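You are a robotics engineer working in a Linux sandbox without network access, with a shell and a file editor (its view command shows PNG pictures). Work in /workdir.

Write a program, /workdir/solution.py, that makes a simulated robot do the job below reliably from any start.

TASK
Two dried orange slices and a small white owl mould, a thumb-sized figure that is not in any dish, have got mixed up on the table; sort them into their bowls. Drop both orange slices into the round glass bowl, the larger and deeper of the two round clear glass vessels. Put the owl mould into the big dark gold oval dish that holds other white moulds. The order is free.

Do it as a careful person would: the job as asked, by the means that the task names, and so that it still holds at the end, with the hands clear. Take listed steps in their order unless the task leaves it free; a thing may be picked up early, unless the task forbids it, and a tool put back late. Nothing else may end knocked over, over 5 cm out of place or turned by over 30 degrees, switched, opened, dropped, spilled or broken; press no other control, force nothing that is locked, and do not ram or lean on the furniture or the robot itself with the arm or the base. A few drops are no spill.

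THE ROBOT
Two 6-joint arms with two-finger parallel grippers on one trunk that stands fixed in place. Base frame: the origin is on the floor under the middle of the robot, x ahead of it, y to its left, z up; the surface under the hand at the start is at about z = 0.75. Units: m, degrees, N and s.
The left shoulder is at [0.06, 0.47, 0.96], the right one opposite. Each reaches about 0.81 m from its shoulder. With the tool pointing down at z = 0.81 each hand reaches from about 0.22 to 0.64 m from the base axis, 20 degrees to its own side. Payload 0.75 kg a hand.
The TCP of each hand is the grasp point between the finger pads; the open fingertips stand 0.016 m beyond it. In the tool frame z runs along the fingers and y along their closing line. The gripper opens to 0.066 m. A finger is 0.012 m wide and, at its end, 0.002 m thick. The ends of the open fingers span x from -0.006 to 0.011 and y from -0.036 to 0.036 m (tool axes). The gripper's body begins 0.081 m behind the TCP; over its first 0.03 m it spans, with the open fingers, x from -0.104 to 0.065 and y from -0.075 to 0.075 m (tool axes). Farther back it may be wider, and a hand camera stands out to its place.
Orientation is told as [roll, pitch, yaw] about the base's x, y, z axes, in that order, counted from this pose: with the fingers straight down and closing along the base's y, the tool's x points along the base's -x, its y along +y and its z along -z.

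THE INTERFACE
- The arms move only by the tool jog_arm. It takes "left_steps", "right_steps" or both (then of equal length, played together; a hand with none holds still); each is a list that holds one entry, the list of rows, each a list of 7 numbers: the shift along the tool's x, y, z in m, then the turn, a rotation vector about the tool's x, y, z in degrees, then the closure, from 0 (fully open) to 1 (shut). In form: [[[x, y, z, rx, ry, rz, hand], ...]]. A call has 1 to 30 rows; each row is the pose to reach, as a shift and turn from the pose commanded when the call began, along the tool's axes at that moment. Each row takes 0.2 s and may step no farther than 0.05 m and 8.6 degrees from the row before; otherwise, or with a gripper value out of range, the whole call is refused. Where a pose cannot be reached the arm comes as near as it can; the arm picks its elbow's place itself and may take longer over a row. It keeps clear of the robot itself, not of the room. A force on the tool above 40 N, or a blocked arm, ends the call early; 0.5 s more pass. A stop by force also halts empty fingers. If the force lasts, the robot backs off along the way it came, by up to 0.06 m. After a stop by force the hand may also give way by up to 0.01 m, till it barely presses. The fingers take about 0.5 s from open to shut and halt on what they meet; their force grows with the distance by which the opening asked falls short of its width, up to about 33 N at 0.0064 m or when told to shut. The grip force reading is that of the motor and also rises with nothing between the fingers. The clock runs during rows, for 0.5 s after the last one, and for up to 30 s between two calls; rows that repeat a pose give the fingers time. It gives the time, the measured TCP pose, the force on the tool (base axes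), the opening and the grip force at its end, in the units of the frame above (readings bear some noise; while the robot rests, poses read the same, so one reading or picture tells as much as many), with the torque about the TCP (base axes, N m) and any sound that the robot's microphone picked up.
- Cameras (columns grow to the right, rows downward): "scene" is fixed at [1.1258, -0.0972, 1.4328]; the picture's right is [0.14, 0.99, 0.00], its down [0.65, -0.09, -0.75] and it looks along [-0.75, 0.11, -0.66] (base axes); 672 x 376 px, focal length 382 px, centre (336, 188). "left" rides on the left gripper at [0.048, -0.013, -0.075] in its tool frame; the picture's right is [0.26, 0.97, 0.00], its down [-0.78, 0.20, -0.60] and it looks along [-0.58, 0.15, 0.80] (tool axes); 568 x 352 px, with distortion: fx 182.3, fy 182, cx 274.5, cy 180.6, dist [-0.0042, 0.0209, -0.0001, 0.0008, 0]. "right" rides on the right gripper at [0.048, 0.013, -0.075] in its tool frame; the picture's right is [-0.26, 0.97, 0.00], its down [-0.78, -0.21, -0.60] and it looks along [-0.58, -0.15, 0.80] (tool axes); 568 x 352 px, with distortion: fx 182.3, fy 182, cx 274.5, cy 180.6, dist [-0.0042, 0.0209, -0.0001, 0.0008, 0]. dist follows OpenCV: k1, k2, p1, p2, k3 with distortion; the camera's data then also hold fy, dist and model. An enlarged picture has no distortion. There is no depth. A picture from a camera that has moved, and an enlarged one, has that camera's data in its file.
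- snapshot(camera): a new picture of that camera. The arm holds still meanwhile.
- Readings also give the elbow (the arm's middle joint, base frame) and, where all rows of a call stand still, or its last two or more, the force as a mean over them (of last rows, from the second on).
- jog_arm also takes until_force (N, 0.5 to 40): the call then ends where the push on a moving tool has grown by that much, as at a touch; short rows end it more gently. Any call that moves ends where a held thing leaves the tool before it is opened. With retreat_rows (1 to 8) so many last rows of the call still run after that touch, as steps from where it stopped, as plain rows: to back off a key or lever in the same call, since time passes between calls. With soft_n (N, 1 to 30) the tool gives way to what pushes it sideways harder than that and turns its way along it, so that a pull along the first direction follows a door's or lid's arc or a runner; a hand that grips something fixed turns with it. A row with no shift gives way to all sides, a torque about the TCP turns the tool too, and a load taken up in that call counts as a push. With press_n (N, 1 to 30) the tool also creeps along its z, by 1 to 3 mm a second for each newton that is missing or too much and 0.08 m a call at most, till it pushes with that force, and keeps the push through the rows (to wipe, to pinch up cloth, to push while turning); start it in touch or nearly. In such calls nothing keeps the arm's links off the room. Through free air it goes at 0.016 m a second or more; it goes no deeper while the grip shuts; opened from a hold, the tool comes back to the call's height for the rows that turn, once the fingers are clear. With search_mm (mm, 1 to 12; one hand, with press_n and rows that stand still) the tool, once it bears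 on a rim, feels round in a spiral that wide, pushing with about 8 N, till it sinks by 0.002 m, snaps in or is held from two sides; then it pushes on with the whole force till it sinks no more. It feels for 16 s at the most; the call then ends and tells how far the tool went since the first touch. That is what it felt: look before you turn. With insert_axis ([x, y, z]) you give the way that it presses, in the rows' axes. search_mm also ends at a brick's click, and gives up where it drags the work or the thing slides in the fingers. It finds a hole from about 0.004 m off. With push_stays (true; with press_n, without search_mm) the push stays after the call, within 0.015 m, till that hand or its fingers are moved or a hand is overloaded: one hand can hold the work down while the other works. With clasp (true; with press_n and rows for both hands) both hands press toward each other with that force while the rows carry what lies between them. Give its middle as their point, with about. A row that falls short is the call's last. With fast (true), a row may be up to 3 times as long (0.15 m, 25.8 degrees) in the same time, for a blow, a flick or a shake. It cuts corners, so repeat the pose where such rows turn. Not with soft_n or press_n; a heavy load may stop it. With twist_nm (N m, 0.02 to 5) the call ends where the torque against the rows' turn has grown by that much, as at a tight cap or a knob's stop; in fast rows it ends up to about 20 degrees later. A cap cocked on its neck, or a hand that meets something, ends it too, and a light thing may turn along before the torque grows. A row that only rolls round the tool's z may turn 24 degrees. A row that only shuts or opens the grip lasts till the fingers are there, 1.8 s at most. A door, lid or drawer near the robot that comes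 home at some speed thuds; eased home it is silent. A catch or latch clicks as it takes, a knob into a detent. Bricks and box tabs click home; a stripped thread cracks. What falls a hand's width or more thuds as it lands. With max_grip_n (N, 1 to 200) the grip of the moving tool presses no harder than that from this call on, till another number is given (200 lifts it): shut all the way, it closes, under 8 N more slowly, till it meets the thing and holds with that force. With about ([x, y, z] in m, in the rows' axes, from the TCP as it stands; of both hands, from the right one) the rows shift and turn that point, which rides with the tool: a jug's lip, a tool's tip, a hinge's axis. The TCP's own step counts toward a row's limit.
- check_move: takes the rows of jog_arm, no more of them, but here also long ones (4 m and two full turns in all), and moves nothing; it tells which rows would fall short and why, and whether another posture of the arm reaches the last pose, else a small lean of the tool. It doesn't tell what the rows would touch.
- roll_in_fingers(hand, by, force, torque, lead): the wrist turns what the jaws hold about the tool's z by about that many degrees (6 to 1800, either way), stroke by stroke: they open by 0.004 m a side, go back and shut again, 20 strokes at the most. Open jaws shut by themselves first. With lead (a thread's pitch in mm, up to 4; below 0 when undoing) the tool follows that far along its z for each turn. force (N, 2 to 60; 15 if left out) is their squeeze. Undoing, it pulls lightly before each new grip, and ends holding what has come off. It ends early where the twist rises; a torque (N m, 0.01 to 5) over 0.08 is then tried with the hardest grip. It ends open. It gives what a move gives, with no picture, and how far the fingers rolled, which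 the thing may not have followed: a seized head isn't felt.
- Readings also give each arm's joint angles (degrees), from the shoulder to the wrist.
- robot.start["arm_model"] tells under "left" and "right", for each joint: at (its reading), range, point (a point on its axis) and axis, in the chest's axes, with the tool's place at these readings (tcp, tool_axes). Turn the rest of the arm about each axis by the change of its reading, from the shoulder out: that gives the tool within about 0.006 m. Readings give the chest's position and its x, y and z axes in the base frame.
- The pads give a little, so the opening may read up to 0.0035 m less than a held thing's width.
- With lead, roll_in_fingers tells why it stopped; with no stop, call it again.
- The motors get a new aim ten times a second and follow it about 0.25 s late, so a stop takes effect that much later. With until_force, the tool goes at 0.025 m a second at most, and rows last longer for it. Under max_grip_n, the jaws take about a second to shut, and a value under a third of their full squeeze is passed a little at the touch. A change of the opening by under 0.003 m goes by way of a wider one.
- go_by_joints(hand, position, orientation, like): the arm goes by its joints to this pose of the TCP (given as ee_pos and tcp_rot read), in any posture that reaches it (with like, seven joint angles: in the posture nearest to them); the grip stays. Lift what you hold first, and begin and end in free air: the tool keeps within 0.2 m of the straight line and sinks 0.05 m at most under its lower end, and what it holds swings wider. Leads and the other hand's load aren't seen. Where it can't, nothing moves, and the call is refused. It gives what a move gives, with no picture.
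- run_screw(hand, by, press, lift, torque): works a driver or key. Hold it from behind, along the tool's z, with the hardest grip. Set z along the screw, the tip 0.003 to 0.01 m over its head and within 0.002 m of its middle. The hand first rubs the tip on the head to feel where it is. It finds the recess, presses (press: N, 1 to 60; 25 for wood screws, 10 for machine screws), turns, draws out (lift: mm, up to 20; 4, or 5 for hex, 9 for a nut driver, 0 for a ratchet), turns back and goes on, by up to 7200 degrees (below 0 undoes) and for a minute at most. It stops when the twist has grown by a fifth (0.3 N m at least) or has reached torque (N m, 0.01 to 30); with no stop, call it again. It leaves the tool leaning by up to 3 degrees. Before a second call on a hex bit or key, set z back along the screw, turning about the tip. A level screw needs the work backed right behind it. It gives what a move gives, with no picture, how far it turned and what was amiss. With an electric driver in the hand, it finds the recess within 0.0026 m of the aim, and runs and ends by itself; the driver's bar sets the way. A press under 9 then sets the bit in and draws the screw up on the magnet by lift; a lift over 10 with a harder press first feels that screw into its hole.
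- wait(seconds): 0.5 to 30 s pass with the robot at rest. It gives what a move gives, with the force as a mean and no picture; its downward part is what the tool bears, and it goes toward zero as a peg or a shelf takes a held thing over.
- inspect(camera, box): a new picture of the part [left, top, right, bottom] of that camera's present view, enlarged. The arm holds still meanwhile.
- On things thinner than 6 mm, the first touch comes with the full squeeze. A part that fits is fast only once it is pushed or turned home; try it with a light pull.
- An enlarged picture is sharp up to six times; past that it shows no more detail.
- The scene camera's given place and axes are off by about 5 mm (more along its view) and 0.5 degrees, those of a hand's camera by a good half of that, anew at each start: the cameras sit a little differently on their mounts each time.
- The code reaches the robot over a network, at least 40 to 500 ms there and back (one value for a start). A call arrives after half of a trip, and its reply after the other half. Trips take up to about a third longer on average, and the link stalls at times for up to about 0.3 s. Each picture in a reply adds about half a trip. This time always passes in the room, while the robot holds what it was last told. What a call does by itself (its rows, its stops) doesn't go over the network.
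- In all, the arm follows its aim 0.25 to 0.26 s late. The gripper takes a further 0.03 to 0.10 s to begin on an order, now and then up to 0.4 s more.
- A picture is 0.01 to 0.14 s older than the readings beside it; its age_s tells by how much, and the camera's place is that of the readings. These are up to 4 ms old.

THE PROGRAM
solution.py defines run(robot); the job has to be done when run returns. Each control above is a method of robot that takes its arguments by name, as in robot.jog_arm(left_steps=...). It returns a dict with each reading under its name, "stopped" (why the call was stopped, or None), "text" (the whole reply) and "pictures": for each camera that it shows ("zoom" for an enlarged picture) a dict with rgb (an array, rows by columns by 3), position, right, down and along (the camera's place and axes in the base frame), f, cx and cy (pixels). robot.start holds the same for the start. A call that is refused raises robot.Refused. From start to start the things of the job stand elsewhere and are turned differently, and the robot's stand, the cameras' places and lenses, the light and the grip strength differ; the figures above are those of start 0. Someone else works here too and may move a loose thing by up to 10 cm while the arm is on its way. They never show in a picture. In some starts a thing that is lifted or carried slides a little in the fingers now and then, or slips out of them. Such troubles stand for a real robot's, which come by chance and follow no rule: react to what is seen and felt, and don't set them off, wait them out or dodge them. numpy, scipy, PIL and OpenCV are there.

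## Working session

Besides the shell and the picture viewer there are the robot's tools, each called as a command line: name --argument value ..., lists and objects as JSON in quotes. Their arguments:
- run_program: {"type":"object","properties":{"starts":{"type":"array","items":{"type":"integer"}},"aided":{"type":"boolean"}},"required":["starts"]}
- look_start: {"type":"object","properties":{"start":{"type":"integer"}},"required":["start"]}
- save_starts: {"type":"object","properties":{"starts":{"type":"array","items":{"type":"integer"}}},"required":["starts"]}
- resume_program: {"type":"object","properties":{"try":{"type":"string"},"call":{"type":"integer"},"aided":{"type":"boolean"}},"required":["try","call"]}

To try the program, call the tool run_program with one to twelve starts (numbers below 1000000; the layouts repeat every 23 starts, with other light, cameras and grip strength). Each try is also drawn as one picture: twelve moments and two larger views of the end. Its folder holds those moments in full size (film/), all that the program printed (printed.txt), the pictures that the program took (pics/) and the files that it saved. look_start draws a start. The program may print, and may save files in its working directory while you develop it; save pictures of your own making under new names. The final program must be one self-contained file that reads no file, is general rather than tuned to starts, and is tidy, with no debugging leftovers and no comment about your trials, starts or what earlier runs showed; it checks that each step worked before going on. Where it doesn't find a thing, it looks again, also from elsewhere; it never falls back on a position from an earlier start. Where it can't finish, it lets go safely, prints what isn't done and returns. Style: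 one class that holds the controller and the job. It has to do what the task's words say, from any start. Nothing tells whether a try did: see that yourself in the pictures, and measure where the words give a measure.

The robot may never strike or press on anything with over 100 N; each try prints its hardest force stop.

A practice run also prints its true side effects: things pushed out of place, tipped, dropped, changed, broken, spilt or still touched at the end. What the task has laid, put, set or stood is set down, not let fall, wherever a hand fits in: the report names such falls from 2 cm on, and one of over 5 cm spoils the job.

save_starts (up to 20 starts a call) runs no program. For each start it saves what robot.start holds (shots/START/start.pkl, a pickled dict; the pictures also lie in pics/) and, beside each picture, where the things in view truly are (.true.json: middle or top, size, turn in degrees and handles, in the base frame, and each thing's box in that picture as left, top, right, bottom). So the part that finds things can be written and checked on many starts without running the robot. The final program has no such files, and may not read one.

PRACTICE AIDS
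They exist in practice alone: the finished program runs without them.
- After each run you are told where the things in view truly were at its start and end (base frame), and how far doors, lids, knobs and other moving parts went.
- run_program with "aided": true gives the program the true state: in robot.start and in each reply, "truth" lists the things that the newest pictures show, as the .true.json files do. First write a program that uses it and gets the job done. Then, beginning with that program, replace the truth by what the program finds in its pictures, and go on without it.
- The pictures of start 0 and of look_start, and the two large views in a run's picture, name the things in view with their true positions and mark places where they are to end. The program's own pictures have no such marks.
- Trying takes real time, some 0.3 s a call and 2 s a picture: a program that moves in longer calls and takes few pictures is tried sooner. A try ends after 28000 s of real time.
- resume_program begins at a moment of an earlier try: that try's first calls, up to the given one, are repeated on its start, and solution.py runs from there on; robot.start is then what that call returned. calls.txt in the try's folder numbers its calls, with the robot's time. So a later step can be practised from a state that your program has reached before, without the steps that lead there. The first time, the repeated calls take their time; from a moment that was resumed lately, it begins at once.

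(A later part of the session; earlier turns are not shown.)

run_program --starts '[55,49,60,46,48,52,57,65]'

```text
start 55: the program ran to its end; ended at 505 s after 263 calls; force stops 0; side effects: none; picture: runs/028_start55/film.png
truly, at the start (base frame, m): owl mould middle [0.405, 0.134, 0.779], turned 97.0 degrees; oval dish middle [0.667, 0.134, 0.77], turned -100.0 degrees; dried orange slice middle [0.403, 0.07, 0.753], turned 11.0 degrees; round glass bowl middle [0.523, -0.234, 0.787], turned -163.0 degrees; dried orange slice middle [0.342, -0.21, 0.753], turned 58.0 degrees; pipette middle [0.444, -0.088, 0.758], turned 33.0 degrees; taper candle middle [0.663, -0.103, 0.962], turned -90.0 degrees; wooden wick holder middle [0.448, -0.065, 0.752], turned 38.0 degrees; tealight glass middle [0.503, -0.34, 0.764], turned -90.0 degrees; place mat middle [0.427, -0.051, 0.751], turned -90.0 degrees; square glass middle [0.46, 0.0, 0.78], turned -93.0 degrees; paper cup middle [0.492, 0.089, 0.796], turned 108.0 degrees; fragrance bottle cap middle [0.517, 0.154, 0.806], turned -98.0 degrees; long candle wick middle [0.532, -0.016, 0.757], turned -85.0 degrees; fragrance bottle middle [0.517, 0.154, 0.78], turned -98.0 degrees; candlestick middle [0.663, -0.103, 0.818], turned -60.0 degrees
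truly, at the end (base frame, m): owl mould middle [0.651, 0.191, 0.779], turned 126.0 degrees; oval dish middle [0.667, 0.134, 0.77], turned -100.0 degrees; dried orange slice middle [0.525, -0.235, 0.757], turned 52.0 degrees; round glass bowl middle [0.527, -0.232, 0.787], turned -165.0 degrees; dried orange slice middle [0.534, -0.23, 0.761], turned 94.0 degrees; paper towel middle [0.371, 0.344, 0.751], its own corners [[0.262, 0.233, 0.754], [0.478, 0.231, 0.753], [0.48, 0.456, 0.757], [0.264, 0.458, 0.754]], 100% lying open; paper towel middle [0.381, 0.355, 0.75], its own corners [[0.321, 0.212, 0.75], [0.527, 0.302, 0.75], [0.441, 0.499, 0.752], [0.235, 0.409, 0.748]], 100% lying open; pipette middle [0.448, -0.085, 0.758], turned 33.0 degrees
Looking again: test drop
Looking again: test drop

start 49: the program ran to its end; ended at 567 s after 252 calls; force stops 0; side effects: orange slice on the floor; picture: runs/028_start49/film.png
truly, at the start (base frame, m): owl mould middle [0.368, 0.112, 0.779], turned 96.0 degrees; oval dish middle [0.667, 0.184, 0.77], turned -100.0 degrees; dried orange slice middle [0.313, -0.047, 0.753], turned 62.0 degrees; round glass bowl middle [0.345, -0.172, 0.787], turned 160.0 degrees; dried orange slice middle [0.331, 0.024, 0.753], turned -132.0 degrees; pipette middle [0.444, -0.038, 0.758], turned 33.0 degrees; paper cup middle [0.492, 0.139, 0.796], turned 108.0 degrees; place mat middle [0.427, -0.001, 0.751], turned -90.0 degrees; wooden wick holder middle [0.448, -0.015, 0.752], turned 38.0 degrees; fragrance bottle cap middle [0.517, 0.204, 0.806], turned -98.0 degrees; square glass middle [0.46, 0.05, 0.78], turned -93.0 degrees; taper candle middle [0.663, -0.053, 0.962], turned -90.0 degrees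; fragrance bottle middle [0.517, 0.204, 0.78], turned -98.0 degrees; tealight glass middle [0.503, -0.29, 0.764], turned -90.0 degrees; long candle wick middle [0.532, 0.034, 0.757], turned -85.0 degrees; paper towel middle [0.371, 0.394, 0.751], its own corners [[0.262, 0.283, 0.754], [0.478, 0.281, 0.753], [0.48, 0.505, 0.757], [0.264, 0.508, 0.754]], 100% lying open
truly, at the end (base frame, m): owl mould middle [0.656, 0.232, 0.779], turned 78.0 degrees; oval dish middle [0.667, 0.184, 0.77], turned -100.0 degrees; dried orange slice middle [0.536, -0.641, 0.004], turned -165.0 degrees; round glass bowl middle [0.338, -0.169, 0.787], turned 159.0 degrees; dried orange slice middle [0.336, -0.174, 0.757], turned 69.0 degrees; paper towel middle [0.371, 0.394, 0.751], its own corners [[0.262, 0.283, 0.754], [0.478, 0.281, 0.753], [0.48, 0.505, 0.757], [0.264, 0.508, 0.754]], 100% lying open; paper towel middle [0.381, 0.405, 0.75], its own corners [[0.321, 0.262, 0.75], [0.527, 0.352, 0.75], [0.441, 0.549, 0.752], [0.235, 0.459, 0.748]], 100% lying open
Looking again: test drop
Looking again: test drop
Not done: 1 slice not seen to go into the bowl.

start 60: the program ran to its end; ended at 509 s after 306 calls; force stops 0; side effects: none; picture: runs/028_start60/film.png
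truly, at the start (base frame, m): owl mould middle [0.313, 0.076, 0.779], turned -145.0 degrees; oval dish middle [0.617, 0.134, 0.77], turned -100.0 degrees; dried orange slice middle [0.263, -0.055, 0.753], turned 106.0 degrees; round glass bowl middle [0.423, -0.208, 0.787], turned 102.0 degrees; dried orange slice middle [0.279, -0.149, 0.753], turned 152.0 degrees; paper cup middle [0.442, 0.089, 0.796], turned 108.0 degrees; fragrance bottle cap middle [0.467, 0.154, 0.806], turned -98.0 degrees; square glass middle [0.41, 0.0, 0.78], turned -93.0 degrees; fragrance bottle middle [0.467, 0.154, 0.78], turned -98.0 degrees; place mat middle [0.377, -0.051, 0.751], turned -90.0 degrees; long candle wick middle [0.482, -0.016, 0.757], turned -85.0 degrees; wooden wick holder middle [0.398, -0.065, 0.752], turned 38.0 degrees; taper candle middle [0.613, -0.103, 0.962], turned -90.0 degrees; pipette middle [0.394, -0.088, 0.758], turned 33.0 degrees; leaf mould middle [0.608, 0.065, 0.755], turned -50.0 degrees; paper towel middle [0.321, 0.344, 0.751], its own corners [[0.212, 0.233, 0.754], [0.428, 0.231, 0.753], [0.43, 0.456, 0.757], [0.214, 0.458, 0.754]], 100% lying open
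truly, at the end (base frame, m): owl mould middle [0.582, 0.184, 0.779], turned -118.0 degrees; oval dish middle [0.617, 0.134, 0.77], turned -100.0 degrees; dried orange slice middle [0.427, -0.202, 0.761], turned 144.0 degrees; round glass bowl middle [0.429, -0.2, 0.787], turned 102.0 degrees; dried orange slice middle [0.428, -0.202, 0.757], turned -175.0 degrees; paper towel middle [0.321, 0.344, 0.751], its own corners [[0.212, 0.233, 0.754], [0.428, 0.231, 0.753], [0.43, 0.456, 0.757], [0.214, 0.458, 0.754]], 100% lying open; paper towel middle [0.331, 0.355, 0.75], its own corners [[0.271, 0.212, 0.75], [0.477, 0.302, 0.75], [0.391, 0.499, 0.752], [0.185, 0.409, 0.748]], 100% lying open; pipette middle [0.4, -0.08, 0.758], turned 33.0 degrees; fragrance bottle cap middle [0.473, 0.162, 0.806], turned -98.0 degrees; paper cup middle [0.448, 0.097, 0.796], turned 108.0 degrees; place mat middle [0.384, -0.042, 0.751], turned -90.0 degrees
Looking again: test drop
Looking again: test drop
Looking again: no hand can take the slice to its place

start 46: the program ran to its end; ended at 582 s after 284 calls; force stops 0; side effects: none; picture: runs/028_start46/film.png
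truly, at the start (base frame, m): owl mould middle [0.305, 0.016, 0.779], turned -7.0 degrees; oval dish middle [0.667, 0.134, 0.77], turned -100.0 degrees; dried orange slice middle [0.385, 0.033, 0.753], turned -4.0 degrees; round glass bowl middle [0.523, -0.226, 0.787], turned 76.0 degrees; dried orange slice middle [0.334, -0.043, 0.753], turned 176.0 degrees; paper cup middle [0.492, 0.089, 0.796], turned 108.0 degrees; fragrance bottle cap middle [0.517, 0.154, 0.806], turned -98.0 degrees; pipette middle [0.444, -0.088, 0.758], turned 33.0 degrees; fragrance bottle middle [0.517, 0.154, 0.78], turned -98.0 degrees; place mat middle [0.427, -0.051, 0.751], turned -90.0 degrees; square glass middle [0.46, 0.0, 0.78], turned -93.0 degrees; wooden wick holder middle [0.448, -0.065, 0.752], turned 38.0 degrees; paper towel middle [0.371, 0.344, 0.751], its own corners [[0.262, 0.233, 0.754], [0.478, 0.231, 0.753], [0.48, 0.455, 0.757], [0.264, 0.458, 0.754]], 100% lying open; paper towel middle [0.381, 0.355, 0.75], its own corners [[0.321, 0.212, 0.75], [0.527, 0.302, 0.75], [0.441, 0.499, 0.752], [0.235, 0.409, 0.748]], 100% lying open; taper candle middle [0.663, -0.103, 0.962], turned -90.0 degrees; tealight glass middle [0.503, -0.34, 0.764], turned -90.0 degrees
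truly, at the end (base frame, m): owl mould middle [0.637, 0.171, 0.779], turned 52.0 degrees; oval dish middle [0.667, 0.134, 0.77], turned -100.0 degrees; dried orange slice middle [0.519, -0.217, 0.757], turned 17.0 degrees; round glass bowl middle [0.521, -0.216, 0.787], turned 76.0 degrees; dried orange slice middle [0.519, -0.213, 0.761], turned 170.0 degrees; paper towel middle [0.371, 0.344, 0.751], its own corners [[0.262, 0.233, 0.754], [0.478, 0.231, 0.753], [0.48, 0.455, 0.757], [0.264, 0.458, 0.754]], 100% lying open; paper towel middle [0.381, 0.355, 0.75], its own corners [[0.321, 0.212, 0.75], [0.527, 0.302, 0.75], [0.441, 0.499, 0.752], [0.235, 0.409, 0.748]], 100% lying open; pipette middle [0.441, -0.077, 0.758], turned 34.0 degrees
Looking again: test drop
Looking again: test drop

start 48: the program ran to its end; ended at 417 s after 237 calls; force stops 0; side effects: none; picture: runs/028_start48/film.png
truly, at the start (base frame, m): owl mould middle [0.244, 0.052, 0.779], turned 97.0 degrees; oval dish middle [0.617, 0.084, 0.77], turned -100.0 degrees; dried orange slice middle [0.246, -0.074, 0.753], turned 67.0 degrees; round glass bowl middle [0.458, -0.274, 0.787], turned -1.0 degrees; dried orange slice middle [0.249, -0.145, 0.753], turned -19.0 degrees; paper cup middle [0.442, 0.039, 0.796], turned 108.0 degrees; fragrance bottle cap middle [0.467, 0.104, 0.806], turned -98.0 degrees; square glass middle [0.41, -0.05, 0.78], turned -93.0 degrees; fragrance bottle middle [0.467, 0.104, 0.78], turned -98.0 degrees; place mat middle [0.377, -0.101, 0.751], turned -90.0 degrees; long candle wick middle [0.482, -0.066, 0.757], turned -85.0 degrees; wooden wick holder middle [0.398, -0.115, 0.752], turned 38.0 degrees; pipette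 middle [0.394, -0.138, 0.758], turned 33.0 degrees; taper candle middle [0.613, -0.153, 0.962], turned -90.0 degrees; paper towel middle [0.321, 0.294, 0.751], its own corners [[0.212, 0.183, 0.754], [0.428, 0.181, 0.753], [0.43, 0.406, 0.757], [0.214, 0.408, 0.754]], 100% lying open; leaf mould middle [0.608, 0.015, 0.755], turned -50.0 degrees
truly, at the end (base frame, m): owl mould middle [0.607, 0.164, 0.779], turned -166.0 degrees; oval dish middle [0.617, 0.084, 0.77], turned -100.0 degrees; dried orange slice middle [0.463, -0.263, 0.757], turned 178.0 degrees; round glass bowl middle [0.46, -0.262, 0.787], turned -1.0 degrees; dried orange slice middle [0.46, -0.261, 0.761], turned -7.0 degrees; paper towel middle [0.321, 0.294, 0.751], its own corners [[0.212, 0.183, 0.754], [0.428, 0.181, 0.753], [0.43, 0.406, 0.757], [0.214, 0.408, 0.754]], 100% lying open; paper towel middle [0.331, 0.305, 0.75], its own corners [[0.271, 0.162, 0.75], [0.477, 0.252, 0.75], [0.391, 0.449, 0.752], [0.185, 0.359, 0.748]], 100% lying open; pipette middle [0.397, -0.126, 0.758], turned 33.0 degrees; place mat middle [0.381, -0.087, 0.751], turned -91.0 degrees; wooden wick holder middle [0.401, -0.104, 0.752], turned 38.0 degrees; fragrance bottle cap middle [0.472, 0.116, 0.806], turned -98.0 degrees; paper cup middle [0.446, 0.05, 0.796], turned 108.0 degrees
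Looking again: test drop
Looking again: test drop

start 52: the program ran to its end; ended at 549 s after 315 calls; force stops 0; side effects: none; picture: runs/028_start52/film.png
truly, at the start (base frame, m): owl mould middle [0.401, 0.205, 0.779], turned 150.0 degrees; oval dish middle [0.667, 0.184, 0.77], turned -100.0 degrees; dried orange slice middle [0.323, 0.07, 0.753], turned 162.0 degrees; round glass bowl middle [0.404, -0.178, 0.787], turned -53.0 degrees; dried orange slice middle [0.307, -0.075, 0.753], turned 7.0 degrees; pipette middle [0.444, -0.038, 0.758], turned 33.0 degrees; place mat middle [0.427, -0.001, 0.751], turned -90.0 degrees; wooden wick holder middle [0.448, -0.015, 0.752], turned 38.0 degrees; square glass middle [0.46, 0.05, 0.78], turned -93.0 degrees; taper candle middle [0.663, -0.053, 0.962], turned -90.0 degrees; paper cup middle [0.492, 0.139, 0.796], turned 108.0 degrees; fragrance bottle cap middle [0.517, 0.204, 0.806], turned -98.0 degrees; tealight glass middle [0.503, -0.29, 0.764], turned -90.0 degrees; fragrance bottle middle [0.517, 0.204, 0.78], turned -98.0 degrees; long candle wick middle [0.532, 0.034, 0.757], turned -85.0 degrees; candlestick middle [0.663, -0.053, 0.818], turned -60.0 degrees
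truly, at the end (base frame, m): owl mould middle [0.642, 0.219, 0.779], turned -172.0 degrees; oval dish middle [0.667, 0.184, 0.77], turned -100.0 degrees; dried orange slice middle [0.407, -0.183, 0.761], turned 126.0 degrees; round glass bowl middle [0.402, -0.18, 0.787], turned -53.0 degrees; dried orange slice middle [0.397, -0.179, 0.757], turned -24.0 degrees; paper towel middle [0.371, 0.394, 0.751], its own corners [[0.262, 0.283, 0.754], [0.478, 0.281, 0.753], [0.48, 0.505, 0.757], [0.264, 0.508, 0.754]], 100% lying open; paper towel middle [0.381, 0.405, 0.75], its own corners [[0.321, 0.262, 0.75], [0.527, 0.352, 0.75], [0.441, 0.549, 0.752], [0.235, 0.459, 0.748]], 100% lying open; paper cup middle [0.49, 0.137, 0.796], turned 108.0 degrees
Looking again: test drop
Looking again: test drop
Looking again: the slice is not between the fingers

start 57: the program ran to its end; ended at 436 s after 263 calls; force stops 0; side effects: none; picture: runs/028_start57/film.png
truly, at the start (base frame, m): owl mould middle [0.409, 0.164, 0.779], turned -179.0 degrees; oval dish middle [0.617, 0.134, 0.77], turned -100.0 degrees; dried orange slice middle [0.264, 0.022, 0.753], turned -66.0 degrees; round glass bowl middle [0.324, -0.204, 0.787], turned -104.0 degrees; dried orange slice middle [0.268, -0.095, 0.753], turned -25.0 degrees; fragrance bottle cap middle [0.467, 0.154, 0.806], turned -98.0 degrees; paper cup middle [0.442, 0.089, 0.796], turned 108.0 degrees; fragrance bottle middle [0.467, 0.154, 0.78], turned -98.0 degrees; pipette middle [0.394, -0.088, 0.758], turned 33.0 degrees; square glass middle [0.41, 0.001, 0.78], turned -93.0 degrees; taper candle middle [0.613, -0.103, 0.962], turned -90.0 degrees; wooden wick holder middle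 [0.398, -0.065, 0.752], turned 38.0 degrees; place mat middle [0.377, -0.051, 0.751], turned -90.0 degrees; paper towel middle [0.321, 0.344, 0.751], its own corners [[0.212, 0.233, 0.754], [0.428, 0.231, 0.753], [0.43, 0.456, 0.757], [0.214, 0.458, 0.754]], 100% lying open; long candle wick middle [0.482, -0.016, 0.757], turned -85.0 degrees; paper towel middle [0.331, 0.355, 0.75], its own corners [[0.271, 0.212, 0.75], [0.477, 0.302, 0.75], [0.391, 0.499, 0.752], [0.185, 0.409, 0.748]], 100% lying open
truly, at the end (base frame, m): owl mould middle [0.595, 0.171, 0.779], turned -161.0 degrees; oval dish middle [0.617, 0.134, 0.77], turned -100.0 degrees; dried orange slice middle [0.324, -0.192, 0.757], turned 3.0 degrees; round glass bowl middle [0.324, -0.191, 0.787], turned -105.0 degrees; dried orange slice middle [0.323, -0.19, 0.761], turned -127.0 degrees; paper towel middle [0.321, 0.344, 0.751], its own corners [[0.212, 0.233, 0.754], [0.428, 0.231, 0.753], [0.43, 0.456, 0.757], [0.214, 0.458, 0.754]], 100% lying open; paper towel middle [0.331, 0.355, 0.75], its own corners [[0.271, 0.212, 0.75], [0.477, 0.302, 0.75], [0.391, 0.499, 0.752], [0.185, 0.409, 0.748]], 100% lying open; pipette middle [0.396, -0.076, 0.758], turned 32.0 degrees; fragrance bottle cap middle [0.472, 0.165, 0.806], turned -99.0 degrees; paper cup middle [0.445, 0.1, 0.796], turned 107.0 degrees; tealight glass middle [0.453, -0.34, 0.764], turned -90.0 degrees; fragrance bottle middle [0.472, 0.165, 0.78], turned -99.0 degrees; place mat middle [0.379, -0.038, 0.751], turned -91.0 degrees; wooden wick holder middle [0.4, -0.053, 0.752], turned 38.0 degrees
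Looking again: test drop
Looking again: test drop

start 65: the program ran to its end; ended at 589 s after 314 calls; force stops 0; side effects: none; picture: runs/028_start65/film.png
truly, at the start (base frame, m): owl mould middle [0.317, 0.121, 0.779], turned 123.0 degrees; oval dish middle [0.617, 0.134, 0.77], turned -100.0 degrees; dried orange slice middle [0.278, -0.035, 0.753], turned -87.0 degrees; round glass bowl middle [0.311, -0.212, 0.787], turned 153.0 degrees; dried orange slice middle [0.247, -0.097, 0.753], turned 7.0 degrees; paper cup middle [0.442, 0.089, 0.796], turned 108.0 degrees; square glass middle [0.409, 0.0, 0.78], turned -93.0 degrees; fragrance bottle cap middle [0.467, 0.154, 0.806], turned -98.0 degrees; pipette middle [0.394, -0.088, 0.758], turned 33.0 degrees; place mat middle [0.377, -0.051, 0.751], turned -90.0 degrees; fragrance bottle middle [0.467, 0.154, 0.78], turned -98.0 degrees; wooden wick holder middle [0.398, -0.065, 0.752], turned 38.0 degrees; long candle wick middle [0.482, -0.016, 0.757], turned -85.0 degrees; taper candle middle [0.613, -0.103, 0.962], turned -90.0 degrees; paper towel middle [0.321, 0.344, 0.751], its own corners [[0.212, 0.233, 0.754], [0.428, 0.231, 0.753], [0.43, 0.455, 0.757], [0.214, 0.458, 0.754]], 100% lying open; paper towel middle [0.331, 0.355, 0.75], its own corners [[0.271, 0.212, 0.75], [0.477, 0.302, 0.75], [0.391, 0.499, 0.752], [0.185, 0.409, 0.748]], 100% lying open
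truly, at the end (base frame, m): owl mould middle [0.635, 0.219, 0.779], turned 157.0 degrees; oval dish middle [0.617, 0.134, 0.77], turned -100.0 degrees; dried orange slice middle [0.317, -0.204, 0.757], turned -121.0 degrees; round glass bowl middle [0.317, -0.202, 0.787], turned 153.0 degrees; dried orange slice middle [0.323, -0.206, 0.761], turned -136.0 degrees; paper towel middle [0.321, 0.344, 0.751], its own corners [[0.212, 0.233, 0.754], [0.428, 0.231, 0.753], [0.43, 0.455, 0.757], [0.214, 0.458, 0.754]], 100% lying open; paper towel middle [0.331, 0.355, 0.75], its own corners [[0.271, 0.212, 0.75], [0.477, 0.302, 0.75], [0.391, 0.499, 0.752], [0.185, 0.409, 0.748]], 100% lying open; pipette middle [0.402, -0.078, 0.758], turned 32.0 degrees; fragrance bottle cap middle [0.477, 0.162, 0.806], turned -99.0 degrees; paper cup middle [0.451, 0.098, 0.796], turned 107.0 degrees; tealight glass middle [0.453, -0.34, 0.764], turned -90.0 degrees; place mat middle [0.386, -0.04, 0.751], turned -91.0 degrees; wooden wick holder middle [0.406, -0.057, 0.752], turned 38.0 degrees; fragrance bottle middle [0.477, 0.162, 0.78], turned -99.0 degrees
Looking again: test drop
Looking again: test drop
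```

```bash
cd /workdir; ls runs | tail -20; cat dev/build.sh; wc -l src/*; cat dev/lg.sh
```

```text
026_start59
026_start61
026_start64
026_start66
027_start47
027_start49
027_start50
027_start55
027_start60
027_start63
027_start66
027_start68
028_start46
028_start48
028_start49
028_start52
028_start55
028_start57
028_start60
028_start65
#!/bin/bash
cd /workdir
cat src/a_head.py src/b_geo.py src/c_find.py src/d_room.py src/e_job.py > solution.py
if [ "$1" != "final" ]; then cat dev/tail.py >> solution.py; fi
python3 -c "import ast;ast.parse(open('/workdir/solution.py').read())"
   23 src/a_head.py
  236 src/b_geo.py
  212 src/c_find.py
  198 src/d_room.py
  615 src/e_job.py
 1284 total
#!/bin/bash
for r in "$@"; do echo "== $r"; grep "PLAN\|touch\|grip\|!!\|MOVED\|CARRY\|DROPPED\|unseen" /workdir/runs/$r/dev_log.txt | sed 's/ cpu.*//; s/  */ /g' | cut -c1-170; done
```

```bash
cd /workdir; cat src/a_head.py src/b_geo.py src/c_find.py
```

```text
"""Sort two dried orange slices into the round glass bowl and the owl mould into the oval dish.

The scene camera gives a map of the table.  Every hand picture is matched to that
map, which tells where the hand truly is, and the views together give the things
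and the heights around them.  Each grasp and release is planned against those
heights, corrected by a close look, and checked before the next step.
"""
from contextlib import suppress
from itertools import product
from types import SimpleNamespace as Record

import cv2
import numpy as np
from scipy.optimize import least_squares
from scipy.spatial.transform import Rotation

TABLE = 0.751
AREA = (0.12, 0.88, -0.56, 0.52)  # mapped part of the table: x from, x to, y from, y to
SIDE = {"left": 1, "right": -1}
DOWN = np.diag([-1.0, 1.0, -1.0])  # tool axes with the fingers straight down
UP = np.array([0.0, 0.0, 1.0])
FULL_OPENING = 0.066
TIP, TIP_FRONT, TIP_REAR = 0.016, -0.0016, 0.0083  # the end of a finger: its tool z, and its span in tool x


# ---------------------------------------------------------------- views and maps

def turn(rotvec):
    return cv2.Rodrigues(np.asarray(rotvec, float))[0]


def turn_vector(rot):
    return Rotation.from_matrix(rot).as_rotvec()


def make_view(picture):
    """A picture without distortion, with its camera and a mask of usable pixels."""
    axes = np.stack([picture["right"], picture["down"], picture["along"]], 1)
    lens = np.array([[picture["f"], 0, picture["cx"] - 0.5], [0, picture["f"], picture["cy"] - 0.5], [0, 0, 1]])
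    return Record(rgb=picture["rgb"], mask=np.ones(picture["rgb"].shape[:2], np.uint8), lens=lens,
                  pos=np.array(picture["position"], float), rot=Rotation.from_matrix(axes).as_matrix())


def altered(record, **fields):
    return Record(**{**vars(record), **fields})


def join_tiles(tiles):
    """One large view from enlarged parts of the same camera's picture."""
    f = tiles[0].lens[0, 0]
    corners = np.concatenate([(np.array([[0, 0], t.mask.shape[::-1]]) - t.lens[:2, 2]) * f / t.lens[0, 0]
                              for t in tiles])
    low, size = corners.min(0), tuple(np.ptp(corners, axis=0).astype(int))
    lens = np.array([[f, 0, -low[0]], [0, f, -low[1]], [0, 0, 1]])
    total, weight = np.zeros((size[1], size[0], 3), np.float32), np.zeros(size[::-1], np.float32)
    for tile in tiles:
        warp = lens @ np.linalg.inv(tile.lens)
        blend = cv2.distanceTransform(np.pad(tile.mask[1:-1, 1:-1], 1), cv2.DIST_L2, 3)
        blend = cv2.warpPerspective(blend, warp, size)
        total += cv2.warpPerspective(tile.rgb, warp, size, borderMode=cv2.BORDER_REPLICATE) * blend[..., None]
        weight += blend
    rgb = (total / np.maximum(weight, 1e-6)[..., None]).astype(np.uint8)
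    return altered(tiles[0], rgb=rgb, mask=(weight > 0).astype(np.uint8), lens=lens)


def project(view, points):
    local = (np.asarray(points) - view.pos) @ view.rot
    return local[..., :2] / np.maximum(local[..., 2:], 1e-3) * view.lens[0, 0] + view.lens[:2, 2]


def on_plane(origin, rays, z):
    return origin + rays * ((z - origin[2]) / rays[..., 2:])


def make_grid(area, step):
    """Cells over a part of the table: rows run along x, columns along y."""
    return Record(origin=np.array([area[0], area[2]]), step=step,
                  shape=(round((area[1] - area[0]) / step) + 1, round((area[3] - area[2]) / step) + 1))


def cell_places(grid):
    return np.moveaxis(np.indices(grid.shape), 0, -1) * grid.step + grid.origin


def look_up(image, grid, points):
    cells = np.rint((np.asarray(points)[..., :2] - grid.origin) / grid.step).astype(int)
    return image[np.clip(cells[..., 0], 0, grid.shape[0] - 1), np.clip(cells[..., 1], 0, grid.shape[1] - 1)]


def plane_warp(view, grid, z):
    """The homography from (column, row) of a level grid to the view's pixels."""
    place = np.array([[0, grid.step, grid.origin[0]], [grid.step, 0, grid.origin[1]], [0, 0, z]])
    return view.lens @ view.rot.T @ (place - np.outer(view.pos, [0, 0, 1]))


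def from_above(view, grid, z, image=None):
    """The view laid onto a level grid, and where that is valid."""
    warp, size = plane_warp(view, grid, z), grid.shape[::-1]
    image = view.rgb if image is None else image
    flat = cv2.warpPerspective(image, warp, size, flags=cv2.INTER_LINEAR | cv2.WARP_INVERSE_MAP)
    seen = cv2.warpPerspective(view.mask, warp, size, flags=cv2.INTER_NEAREST | cv2.WARP_INVERSE_MAP) > 0
    rows, columns = np.ogrid[:grid.shape[0], :grid.shape[1]]
    return flat, seen & (warp[2, 0] * columns + warp[2, 1] * rows + warp[2, 2] > 0)


def pixels_in(view, step):
    return step * view.lens[0, 0] / (1.2 * (view.pos[2] - TABLE))


def smoothed_for(view, step, image):
    """The image blurred just enough to be sampled at this step on the table."""
    pixels = pixels_in(view, step)
    return cv2.GaussianBlur(image, (0, 0), 0.45 * pixels) if pixels > 1.3 else image


def log_grey(view):
    return np.log(view.rgb.astype(np.float32).mean(2) + 12)


def masked_blur(image, seen, sigma):
    weight = seen.astype(np.float32)
    return cv2.GaussianBlur(image * weight, (0, 0), sigma) / (cv2.GaussianBlur(weight, (0, 0), sigma) + 1e-4)


def texture(view, grid, fine, coarse):
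    """The pattern on the table as this view shows it, free of shading."""
    grey, seen = from_above(view, grid, TABLE, smoothed_for(view, grid.step, log_grey(view)))
    band = masked_blur(grey, seen, fine / grid.step) - masked_blur(grey, seen, coarse / grid.step)
    return np.tanh(band / 0.1) * seen, seen


def finger_section(z):
    """A finger's front and rear edge (tool x) and its thickness at this tool z."""
    return [np.interp(z, [-0.04, TIP], ends) for ends in ([-0.026, TIP_FRONT], [0.028, TIP_REAR], [0.029, 0.003])]


def finger_corners(opening):
    """Corner points of the two fingers in tool axes."""
    sections = [(z, *finger_section(z)) for z in (TIP, -0.04, -0.081)]
    return [np.array([[x, side * (opening / 2 + out), z] for z, front, rear, thick in sections
                      for x in (front, rear) for out in (0, thick)]) for side in (-1, 1)]


def hide(view, points, margin):
    """Mask out what the convex body with these corners covers."""
    hull = cv2.convexHull(np.clip(project(view, points), -9000, 9000).astype(np.int32))
    cv2.fillConvexPoly(view.mask, hull, 0)
    cv2.polylines(view.mask, [hull], True, 0, max(1, int(2 * margin * view.lens[0, 0])))


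# ---------------------------------------------------------------- where the cameras truly are

MAP = make_grid(AREA, 0.001)
TIP_OUTLINE = np.array([[0.0106, 0.0075, 0.004], [TIP_REAR, 0.002, TIP], [TIP_REAR, 0, TIP], [TIP_FRONT, 0, TIP],
                        [-0.0057, 0.0011, 0.004]])


def camera_place(view):
    """Where a hand's camera sits, from the outline of the wide open fingers; None if that is not clear.

    The view and the result are in tool axes."""
    corners = np.array([((TIP_OUTLINE + [0, FULL_OPENING / 2, 0]) * [1, side, 1])[::side] for side in (-1, 1)])
    points = np.linspace(corners[:, :-1], corners[:, 1:], 12)[1:-1]
    along = project(view, corners[:, 1:]) - project(view, corners[:, :-1])
    outward = along[..., ::-1] * [-1, 1] / np.linalg.norm(along, axis=-1, keepdims=True)
    pos, red = view.pos, cv2.GaussianBlur(view.rgb[..., 0].astype(np.float32), (0, 0), 1)
    for step, width, contrast in ((0.001, 4, 25), (0.0002, 1.5, 150)):
        choices = pos + step * np.array(list(product(range(-10, 11), repeat=3)))
        pixels = project(view, points + (view.pos - choices)[:, None, None, None])
        outside, inside = (cv2.remap(red, np.float32(pixels + way * outward).reshape(len(choices), -1, 2), None,
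                                     cv2.INTER_LINEAR, borderMode=cv2.BORDER_REPLICATE) for way in (width, -width))
        best = np.tanh((outside - inside) / contrast).mean(1).argmax()
        pos = choices[best]
    return pos if (outside[best] - inside[best] > 8).mean() > 0.75 else None


def shifted(view, change, pivot):
    """The view moved by change[:3] and turned by change[3:] about a point."""
    rot = turn(change[3:])
    return altered(view, pos=pivot + change[:3] + rot @ (view.pos - pivot), rot=rot @ view.rot)


def match_patches(view, chart, search):
    """Pairs of table points: where the view puts a patch, and where the map has it."""
    pattern, seen = texture(view, MAP, 0.0012, 0.008)
    height = view.pos[2] - TABLE
    half = int(np.clip(90 * height, 12, 24))
    whole = cv2.erode(seen.astype(np.uint8), np.ones((2 * half + 1,) * 2, np.uint8), borderValue=0) > 0
    whole &= chart.seen & (np.linalg.norm(chart.places - view.pos[:2], axis=2) < 1.3 * height + 0.02)
    edge, stride = half + search, max(8, int(np.sqrt(whole.sum() / 220)))
    pairs = []
    for i, j in np.argwhere(whole[edge:-edge:stride, edge:-edge:stride]) * stride + edge:
        patch = pattern[i - half:i + half + 1, j - half:j + half + 1]
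        fit = cv2.matchTemplate(chart.pattern[i - edge:i + edge + 1, j - edge:j + edge + 1], patch,
                                cv2.TM_CCOEFF_NORMED)
        _, best, _, (b, a) = cv2.minMaxLoc(fit)
        if best > 0.45 and 0 < min(a, b) and max(a, b) < 2 * search:
            before, after = fit[[a - 1, a], [b, b - 1]], fit[[a + 1, a], [b, b + 1]]
            peak = np.array([a, b]) + (after - before) / (2 * (2 * best - before - after) + 1e-6)
            here = chart.places[i, j]
            pairs.append([[*here, TABLE], [*(here + (peak - search) * MAP.step), TABLE]])
    return np.array(pairs).reshape(-1, 2, 3)


def make_chart(scene):
    pattern, seen = texture(scene, MAP, 0.0012, 0.008)
    return Record(pattern=pattern, seen=seen, places=cell_places(MAP))


def register(view, tcp, chart, doubt):
    """The view with its true pose on the map, and the matches behind it; None if it does not match.

    The doubt is how far off the view may be expected to show the table."""
    spread = np.repeat([1.3 * doubt, 4 * doubt], 3)
    stages = (round(3000 * doubt), 0.0012 + doubt / 8), (round(2 + 400 * doubt), 0.001 + doubt / 30)
    change, fitted = np.zeros(6), view
    for search, tolerance in stages:
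        pairs = match_patches(fitted, chart, search)
        if len(pairs) < 10:
            return None
        flat = (pairs[..., :2] * 1000).astype(np.float32)
        _, good = cv2.findHomography(flat[:, 0].copy(), flat[:, 1].copy(), cv2.RANSAC, tolerance * 1000)
        if good is None or good.sum() < max(10, 0.25 * len(pairs)):
            return None
        pairs = pairs[good.ravel() > 0]
        rays, targets = (pairs[:, 0] - fitted.pos) @ fitted.rot, pairs[:, 1]

        def misfit(x):
            moved = shifted(view, x, tcp)
            slip = on_plane(moved.pos, rays @ moved.rot.T, TABLE) - targets
            return np.r_[slip[:, :2].ravel() / 0.0015, x / spread]

        change = least_squares(misfit, change, x_scale=spread).x
        fitted = shifted(view, change, tcp)
    if np.abs(change / spread).max() > 4:
        return None
    return altered(fitted, rays=rays, targets=targets, change=change)


def adjust_scene(scene, sightings):
    """The scene view, corrected so that it agrees with the hands' views and readings.

    A sighting is (hand, view as read, TCP as read, view as registered)."""
    hands = list(SIDE)
    scene_rays = [(fitted.targets[::2] - scene.pos) @ scene.rot for *_, fitted in sightings]
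    spread = np.r_[np.repeat([0.007, 0.008], 3), np.tile(np.repeat([0.006, 0.05], 3), 2),
                   np.tile(np.repeat([0.0015, 0.008], 3), len(sightings))]

    def misfit(x):
        parts = x.reshape(-1, 6)
        camera, slips = shifted(scene, parts[0], scene.pos), [x / spread]
        for k, (hand, view, tcp, fitted) in enumerate(sightings):
            moved = shifted(view, parts[1 + hands.index(hand)] + parts[3 + k], tcp)
            slip = (on_plane(moved.pos, fitted.rays[::2] @ moved.rot.T, TABLE)
                    - on_plane(camera.pos, scene_rays[k] @ camera.rot.T, TABLE))
            slips.append(slip[:, :2].ravel() / 0.0008)
        return np.concatenate(slips)

    return shifted(scene, least_squares(misfit, np.zeros(len(spread)), x_scale=spread).x[:6], scene.pos)


# ---------------------------------------------------------------- finding things by their outlines

def ring(radius, z, other=None):
    """Points on a level circle or ellipse; radii and height in mm."""
    angles = np.linspace(0, 2 * np.pi, 40, endpoint=False)
    return np.stack([radius * np.cos(angles), (other or radius) * np.sin(angles), np.full(40, z)], 1) / 1000


def lathe(*profile):
    return np.concatenate([ring(radius, z) for radius, z in profile])


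def square(half, z):
    return np.array([[-half, -half, z], [half, -half, z], [half, half, z], [-half, half, z]]) / 1000


def tiers(*profile):
    return [ring(radius, z) for radius, z in profile]


def make_shape(outlines, body, sure, step=0.002, yaws=(0,)):
    """Outlines are (points, tone, +1 if the tone is stronger inside); the body is a list of level tiers,
    each drawn over the one before; `sure` is the fit that scores 1, from which on a thing counts as found."""
    return Record(outlines=outlines, body=body, sure=sure, step=step, yaws=np.radians(yaws))


OWL = lathe((13.5, 0), (15.3, 12), (16, 23), (14.9, 36), (13, 46), (10.5, 48))
BELLY = lathe(*[(np.sqrt(44 ** 2 - (z - 38) ** 2), z) for z in range(0, 71, 7)])
DISH_FLOOR = ring(116, 0, 70)
SHAPES = {
    "large slice": make_shape([(ring(17.6, 4), "green", 1), (ring(14, 4), "green", -1)], tiers((21, 4)), 0.46),
    "small slice": make_shape([(ring(16.2, 4), "green", 1), (ring(12.8, 4), "green", -1)], tiers((20, 4)), 0.46),
    "upturned large slice": make_shape([(lathe((20.5, 0), (20.5, 4)), "rind", 1)], tiers((21, 4)), 0.75),
    "upturned small slice": make_shape([(lathe((19, 0), (19, 4)), "rind", 1)], tiers((20, 4)), 0.75),
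    "standing owl": make_shape([(OWL, "pale", 1)], tiers((15, 57)), 0.55),
    "standing white-on-white owl": make_shape([(OWL, "lines", 1)], tiers((15, 57)), 0.5),
    "lying owl": make_shape([(OWL[:, ::-1] + [-0.024, 0, 0.015], "pale", 1)], [ring(32, 30, 18)], 0.55,
                            0.003, range(0, 180, 20)),
    "bowl": make_shape([(ring(29.6, 72), "light", 1), (ring(31.7, 72), "light", -1), (ring(30.6, 72), "lines", 1),
                        (BELLY, "lines", 1)], tiers((46, 52), (43, 62), (38, 72)), 0.3),
    "dish": make_shape([(np.r_[ring(128, 0, 83), ring(153.5, 38, 105.5)], "red", 1)],
                       [ring(155, 39, 107), ring(140, 28, 93), ring(127, 14, 80), DISH_FLOOR], 0.42,
                       0.006, range(0, 180, 10)),
    "tealight glass": make_shape([(ring(24, 27), "light", 1), (ring(27, 27), "light", -1)], tiers((31, 28)), 0.3),
    "square glass": make_shape([(square(26.7, 58), "light", 1), (square(30, 58), "light", -1)], [square(30, 59)],
                               0.35, 0.0025, range(0, 90, 15)),
    "cup": make_shape([(lathe((33, 0), (23, 89)), "pale", 1)], tiers((34, 22), (31, 45), (29, 67), (26, 90)), 0.47,
                      0.004),
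    "bottle": make_shape([(lathe((10.5, 47), (10.5, 64)), "pale", 1)], tiers((13, 65)), 0.47),
    "candle": make_shape([(lathe((10.5, 136), (9, 290), (2, 303)), "olive", 1),
                          (lathe((44.5, 1), (44.5, 6)), "pale", 1)],
                         tiers((47, 25), (20, 137), (14, 312)), 0.38, 0.003),
}
TONES = {"light": (1.0, 0.5, 0.0), "green": (0.0, 1.0, 0.0), "pale": (-0.6, 0.0, 1.0), "red": (1.5, -1.5, 0.0),
         "rind": (2.0, -3.0, 0.8), "olive": (-2.0, 1.0, 0.0)}


def log_colours(view):
    return np.log(view.rgb + np.float32([25, 15, 12]))


def tone_image(view, tone, step):
    """A weighted sum of the log colours, smoothed for this step; not a number where the view is masked."""
    image = log_colours(view) @ np.float32(TONES[tone])
    return np.where(view.mask > 0, smoothed_for(view, step, image), np.float32(np.nan))


def line_image(view, step):
    """Which way the lines and edges face, as a vector of twice that angle; it is short where they are unclear."""
    down, right = np.gradient(cv2.GaussianBlur(log_colours(view) @ np.float32(TONES["light"]), (0, 0), 0.7))
    tensor = np.dstack([right ** 2 - down ** 2, 2 * right * down, right ** 2 + down ** 2])
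    tensor = cv2.GaussianBlur(tensor, (0, 0), max(0.8, 0.45 * pixels_in(view, step)))
    facing = tensor[..., :2] / (tensor[..., 2:] + np.median(tensor[..., 2]) + np.float32(1e-6))
    return np.where(view.mask[..., None] > 0, facing, np.float32(np.nan))


def placed(points, xy, yaw=0.0, z=TABLE):
    return points @ turn([0, 0, yaw]).T + [xy[0], xy[1], z]


def in_view(view, points, margin):
    depth = ((points - view.pos) @ view.rot[:, 2]).min()
    pixels, border = project(view, points), margin * view.lens[0, 0] / max(depth, 0.03)
    return depth > 0.01 and (pixels.max(0) > -border).all() and (pixels.min(0) - border < view.mask.shape[::-1]).all()


def outline_pixels(view, points, count):
    """Evenly spaced pixels on the outline of a convex body, and their inward normals."""
    hull = cv2.convexHull(project(view, points).astype(np.float32))[:, 0]
    hull = np.r_[hull, hull[:1]]
    length = np.r_[0, np.cumsum(np.linalg.norm(np.diff(hull, axis=0), axis=1))]
    marks = np.linspace(0, length[-1], count, endpoint=False)
    pixels = np.stack([np.interp(marks, length, axis) for axis in hull.T], 1)
    along = np.roll(pixels, -1, 0) - np.roll(pixels, 1, 0)
    return pixels, along[:, ::-1] * [-1, 1] / (np.linalg.norm(along, axis=1, keepdims=True) + 1e-9)


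def sample(image, places):
    return cv2.remap(image, places.astype(np.float32), None, cv2.INTER_LINEAR, borderValue=(np.nan, np.nan))


def outline_evidence(view, images, shape, xy, yaw, offsets, width, count):
    """For each offset from xy: how well the view's edges follow the shape, and how much of it is in view."""
    votes = []
    for points, tone, sign in shape.outlines:
        points = placed(points, xy, yaw)
        middle = points.mean(0)
        depth, centre = (middle - view.pos) @ view.rot[:, 2], project(view, middle)
        if depth < 0.03:
            return np.zeros((2, len(offsets)))
        pixels, inward = outline_pixels(view, points, count)
        places, image = (project(view, middle + offsets) - centre)[:, None] + pixels, images[tone]
        if tone == "lines":
            facing, (right, down) = sample(image, places), inward.T
            votes.append(facing[..., 0] * (right ** 2 - down ** 2) + facing[..., 1] * 2 * right * down)
        else:
            across = inward * max(0.8, width * view.lens[0, 0] / depth)
            votes.append(np.tanh(sign * (sample(image, places + across) - sample(image, places - across)) / 0.25))
    votes = np.concatenate(votes, 1)
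    return np.stack([np.nan_to_num(votes).mean(1), np.isfinite(votes).mean(1)])


def outline_scores(views, images, shape, xy, yaw, offsets, width, count):
    votes, seen = sum(outline_evidence(v, i, shape, xy, yaw, offsets, width, count) for v, i in zip(views, images))
    return votes / (seen + 0.3)


def lattice(steps):
    return np.stack([*np.meshgrid(steps, steps, indexing="ij"), np.zeros((len(steps),) * 2)], -1).reshape(-1, 3)


def spaced(low, high, span):
    count = int(np.ceil((high - low) / span))
    return (low + high) / 2 + (np.arange(count) - (count - 1) / 2) * span


def around(xy, reach):
    return xy[0] - reach, xy[0] + reach, xy[1] - reach, xy[1] + reach


def tone_images(views, shape, steps):
    step, tones = steps * shape.step, {tone for _, tone, _ in shape.outlines}
    return [{tone: line_image(view, step) if tone == "lines" else tone_image(view, tone, step) for tone in tones}
            for view in views]


def score_in_place(views, thing):
    shape = SHAPES[thing.name]
    return outline_scores(views, tone_images(views, shape, 0.6), shape, thing.xy, thing.yaw, np.zeros((1, 3)),
                          0.55 * shape.step, 80)[0] / shape.sure


def find(views, name, area, keep=3):
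    """The places in the area that look most like the shape of this name, best first."""
    shape = SHAPES[name]
    coarse, fine = tone_images(views, shape, 1.3), tone_images(views, shape, 0.6)
    offsets, span = lattice((np.arange(16) - 7.5) * shape.step), 16 * shape.step
    seeds = []
    for xy in product(spaced(*area[:2], span), spaced(*area[2:], span)):
        near = [k for k, view in enumerate(views) if in_view(view, placed(shape.outlines[0][0], xy), span / 2)]
        for yaw in shape.yaws if near else ():
            scores = outline_scores([views[k] for k in near], [coarse[k] for k in near], shape, xy, yaw, offsets,
                                    0.9 * shape.step, 32)
            seeds.append((scores.max(), offsets[scores.argmax(), :2] + xy, yaw))
    starts = []
    for _, xy, yaw in sorted(seeds, key=lambda seed: -seed[0]):
        if len(starts) < keep + 3 and all(np.linalg.norm(xy - other) > 0.4 * span for other, _ in starts):
            starts.append((xy, yaw))
    found = []
    for xy, yaw in starts + [(np.reshape(area, (2, 2)).mean(1), 0.0)]:
        for scale in (0.5, 0.25):
            offsets = lattice(np.arange(-4, 5) * scale * shape.step)
            turns = np.linspace(-0.25, 0.25, 7) * scale if len(shape.yaws) > 1 else [0.0]
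            scores = np.array([outline_scores(views, fine, shape, xy, yaw + extra, offsets, 0.55 * shape.step, 80)
                               for extra in turns])
            i, j = np.unravel_index(scores.argmax(), scores.shape)
            xy, yaw = xy + offsets[j, :2], yaw + turns[i]
        found.append(Record(name=name, kind=name.split()[-1], xy=xy, yaw=yaw, score=scores.max() / shape.sure,
                            body=shape.body))
    return distinct(found, 0.015)[:keep]


def distance(thing, other):
    return np.linalg.norm(thing.xy - other.xy)


def distinct(things, gap):
    """The things, best first, without those that lie close to a better one."""
    kept = []
    for thing in sorted(things, key=lambda thing: -thing.score):
        if all(distance(thing, other) > gap for other in kept):
            kept.append(thing)
    return kept


def is_plain_rind(view, xy):
    """Whether a spot is evenly redder than what lies around it on all sides, as the back of a slice is."""
    image = tone_image(view, "rind", 0.004)
    inside, outside = (sample(image, project(view, placed(points, xy))[None])
                       for points in (lathe((5, 4), (12, 4)), ring(27, 2)))
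    low, high = np.percentile(inside, [20, 80])
    return low - np.percentile(np.nan_to_num(outside, nan=9), 80) > max(0.2, 2.5 * (high - low))


def find_any(views, names, area):
    found = [thing for name in names for thing in find(views, name, area, 4)]
    for thing in found:
        if "upturned" in thing.name and thing.score > 0.5 and any(is_plain_rind(view, thing.xy) for view in views):
            thing.score *= 1.75
    return distinct(found, 0.025)
```

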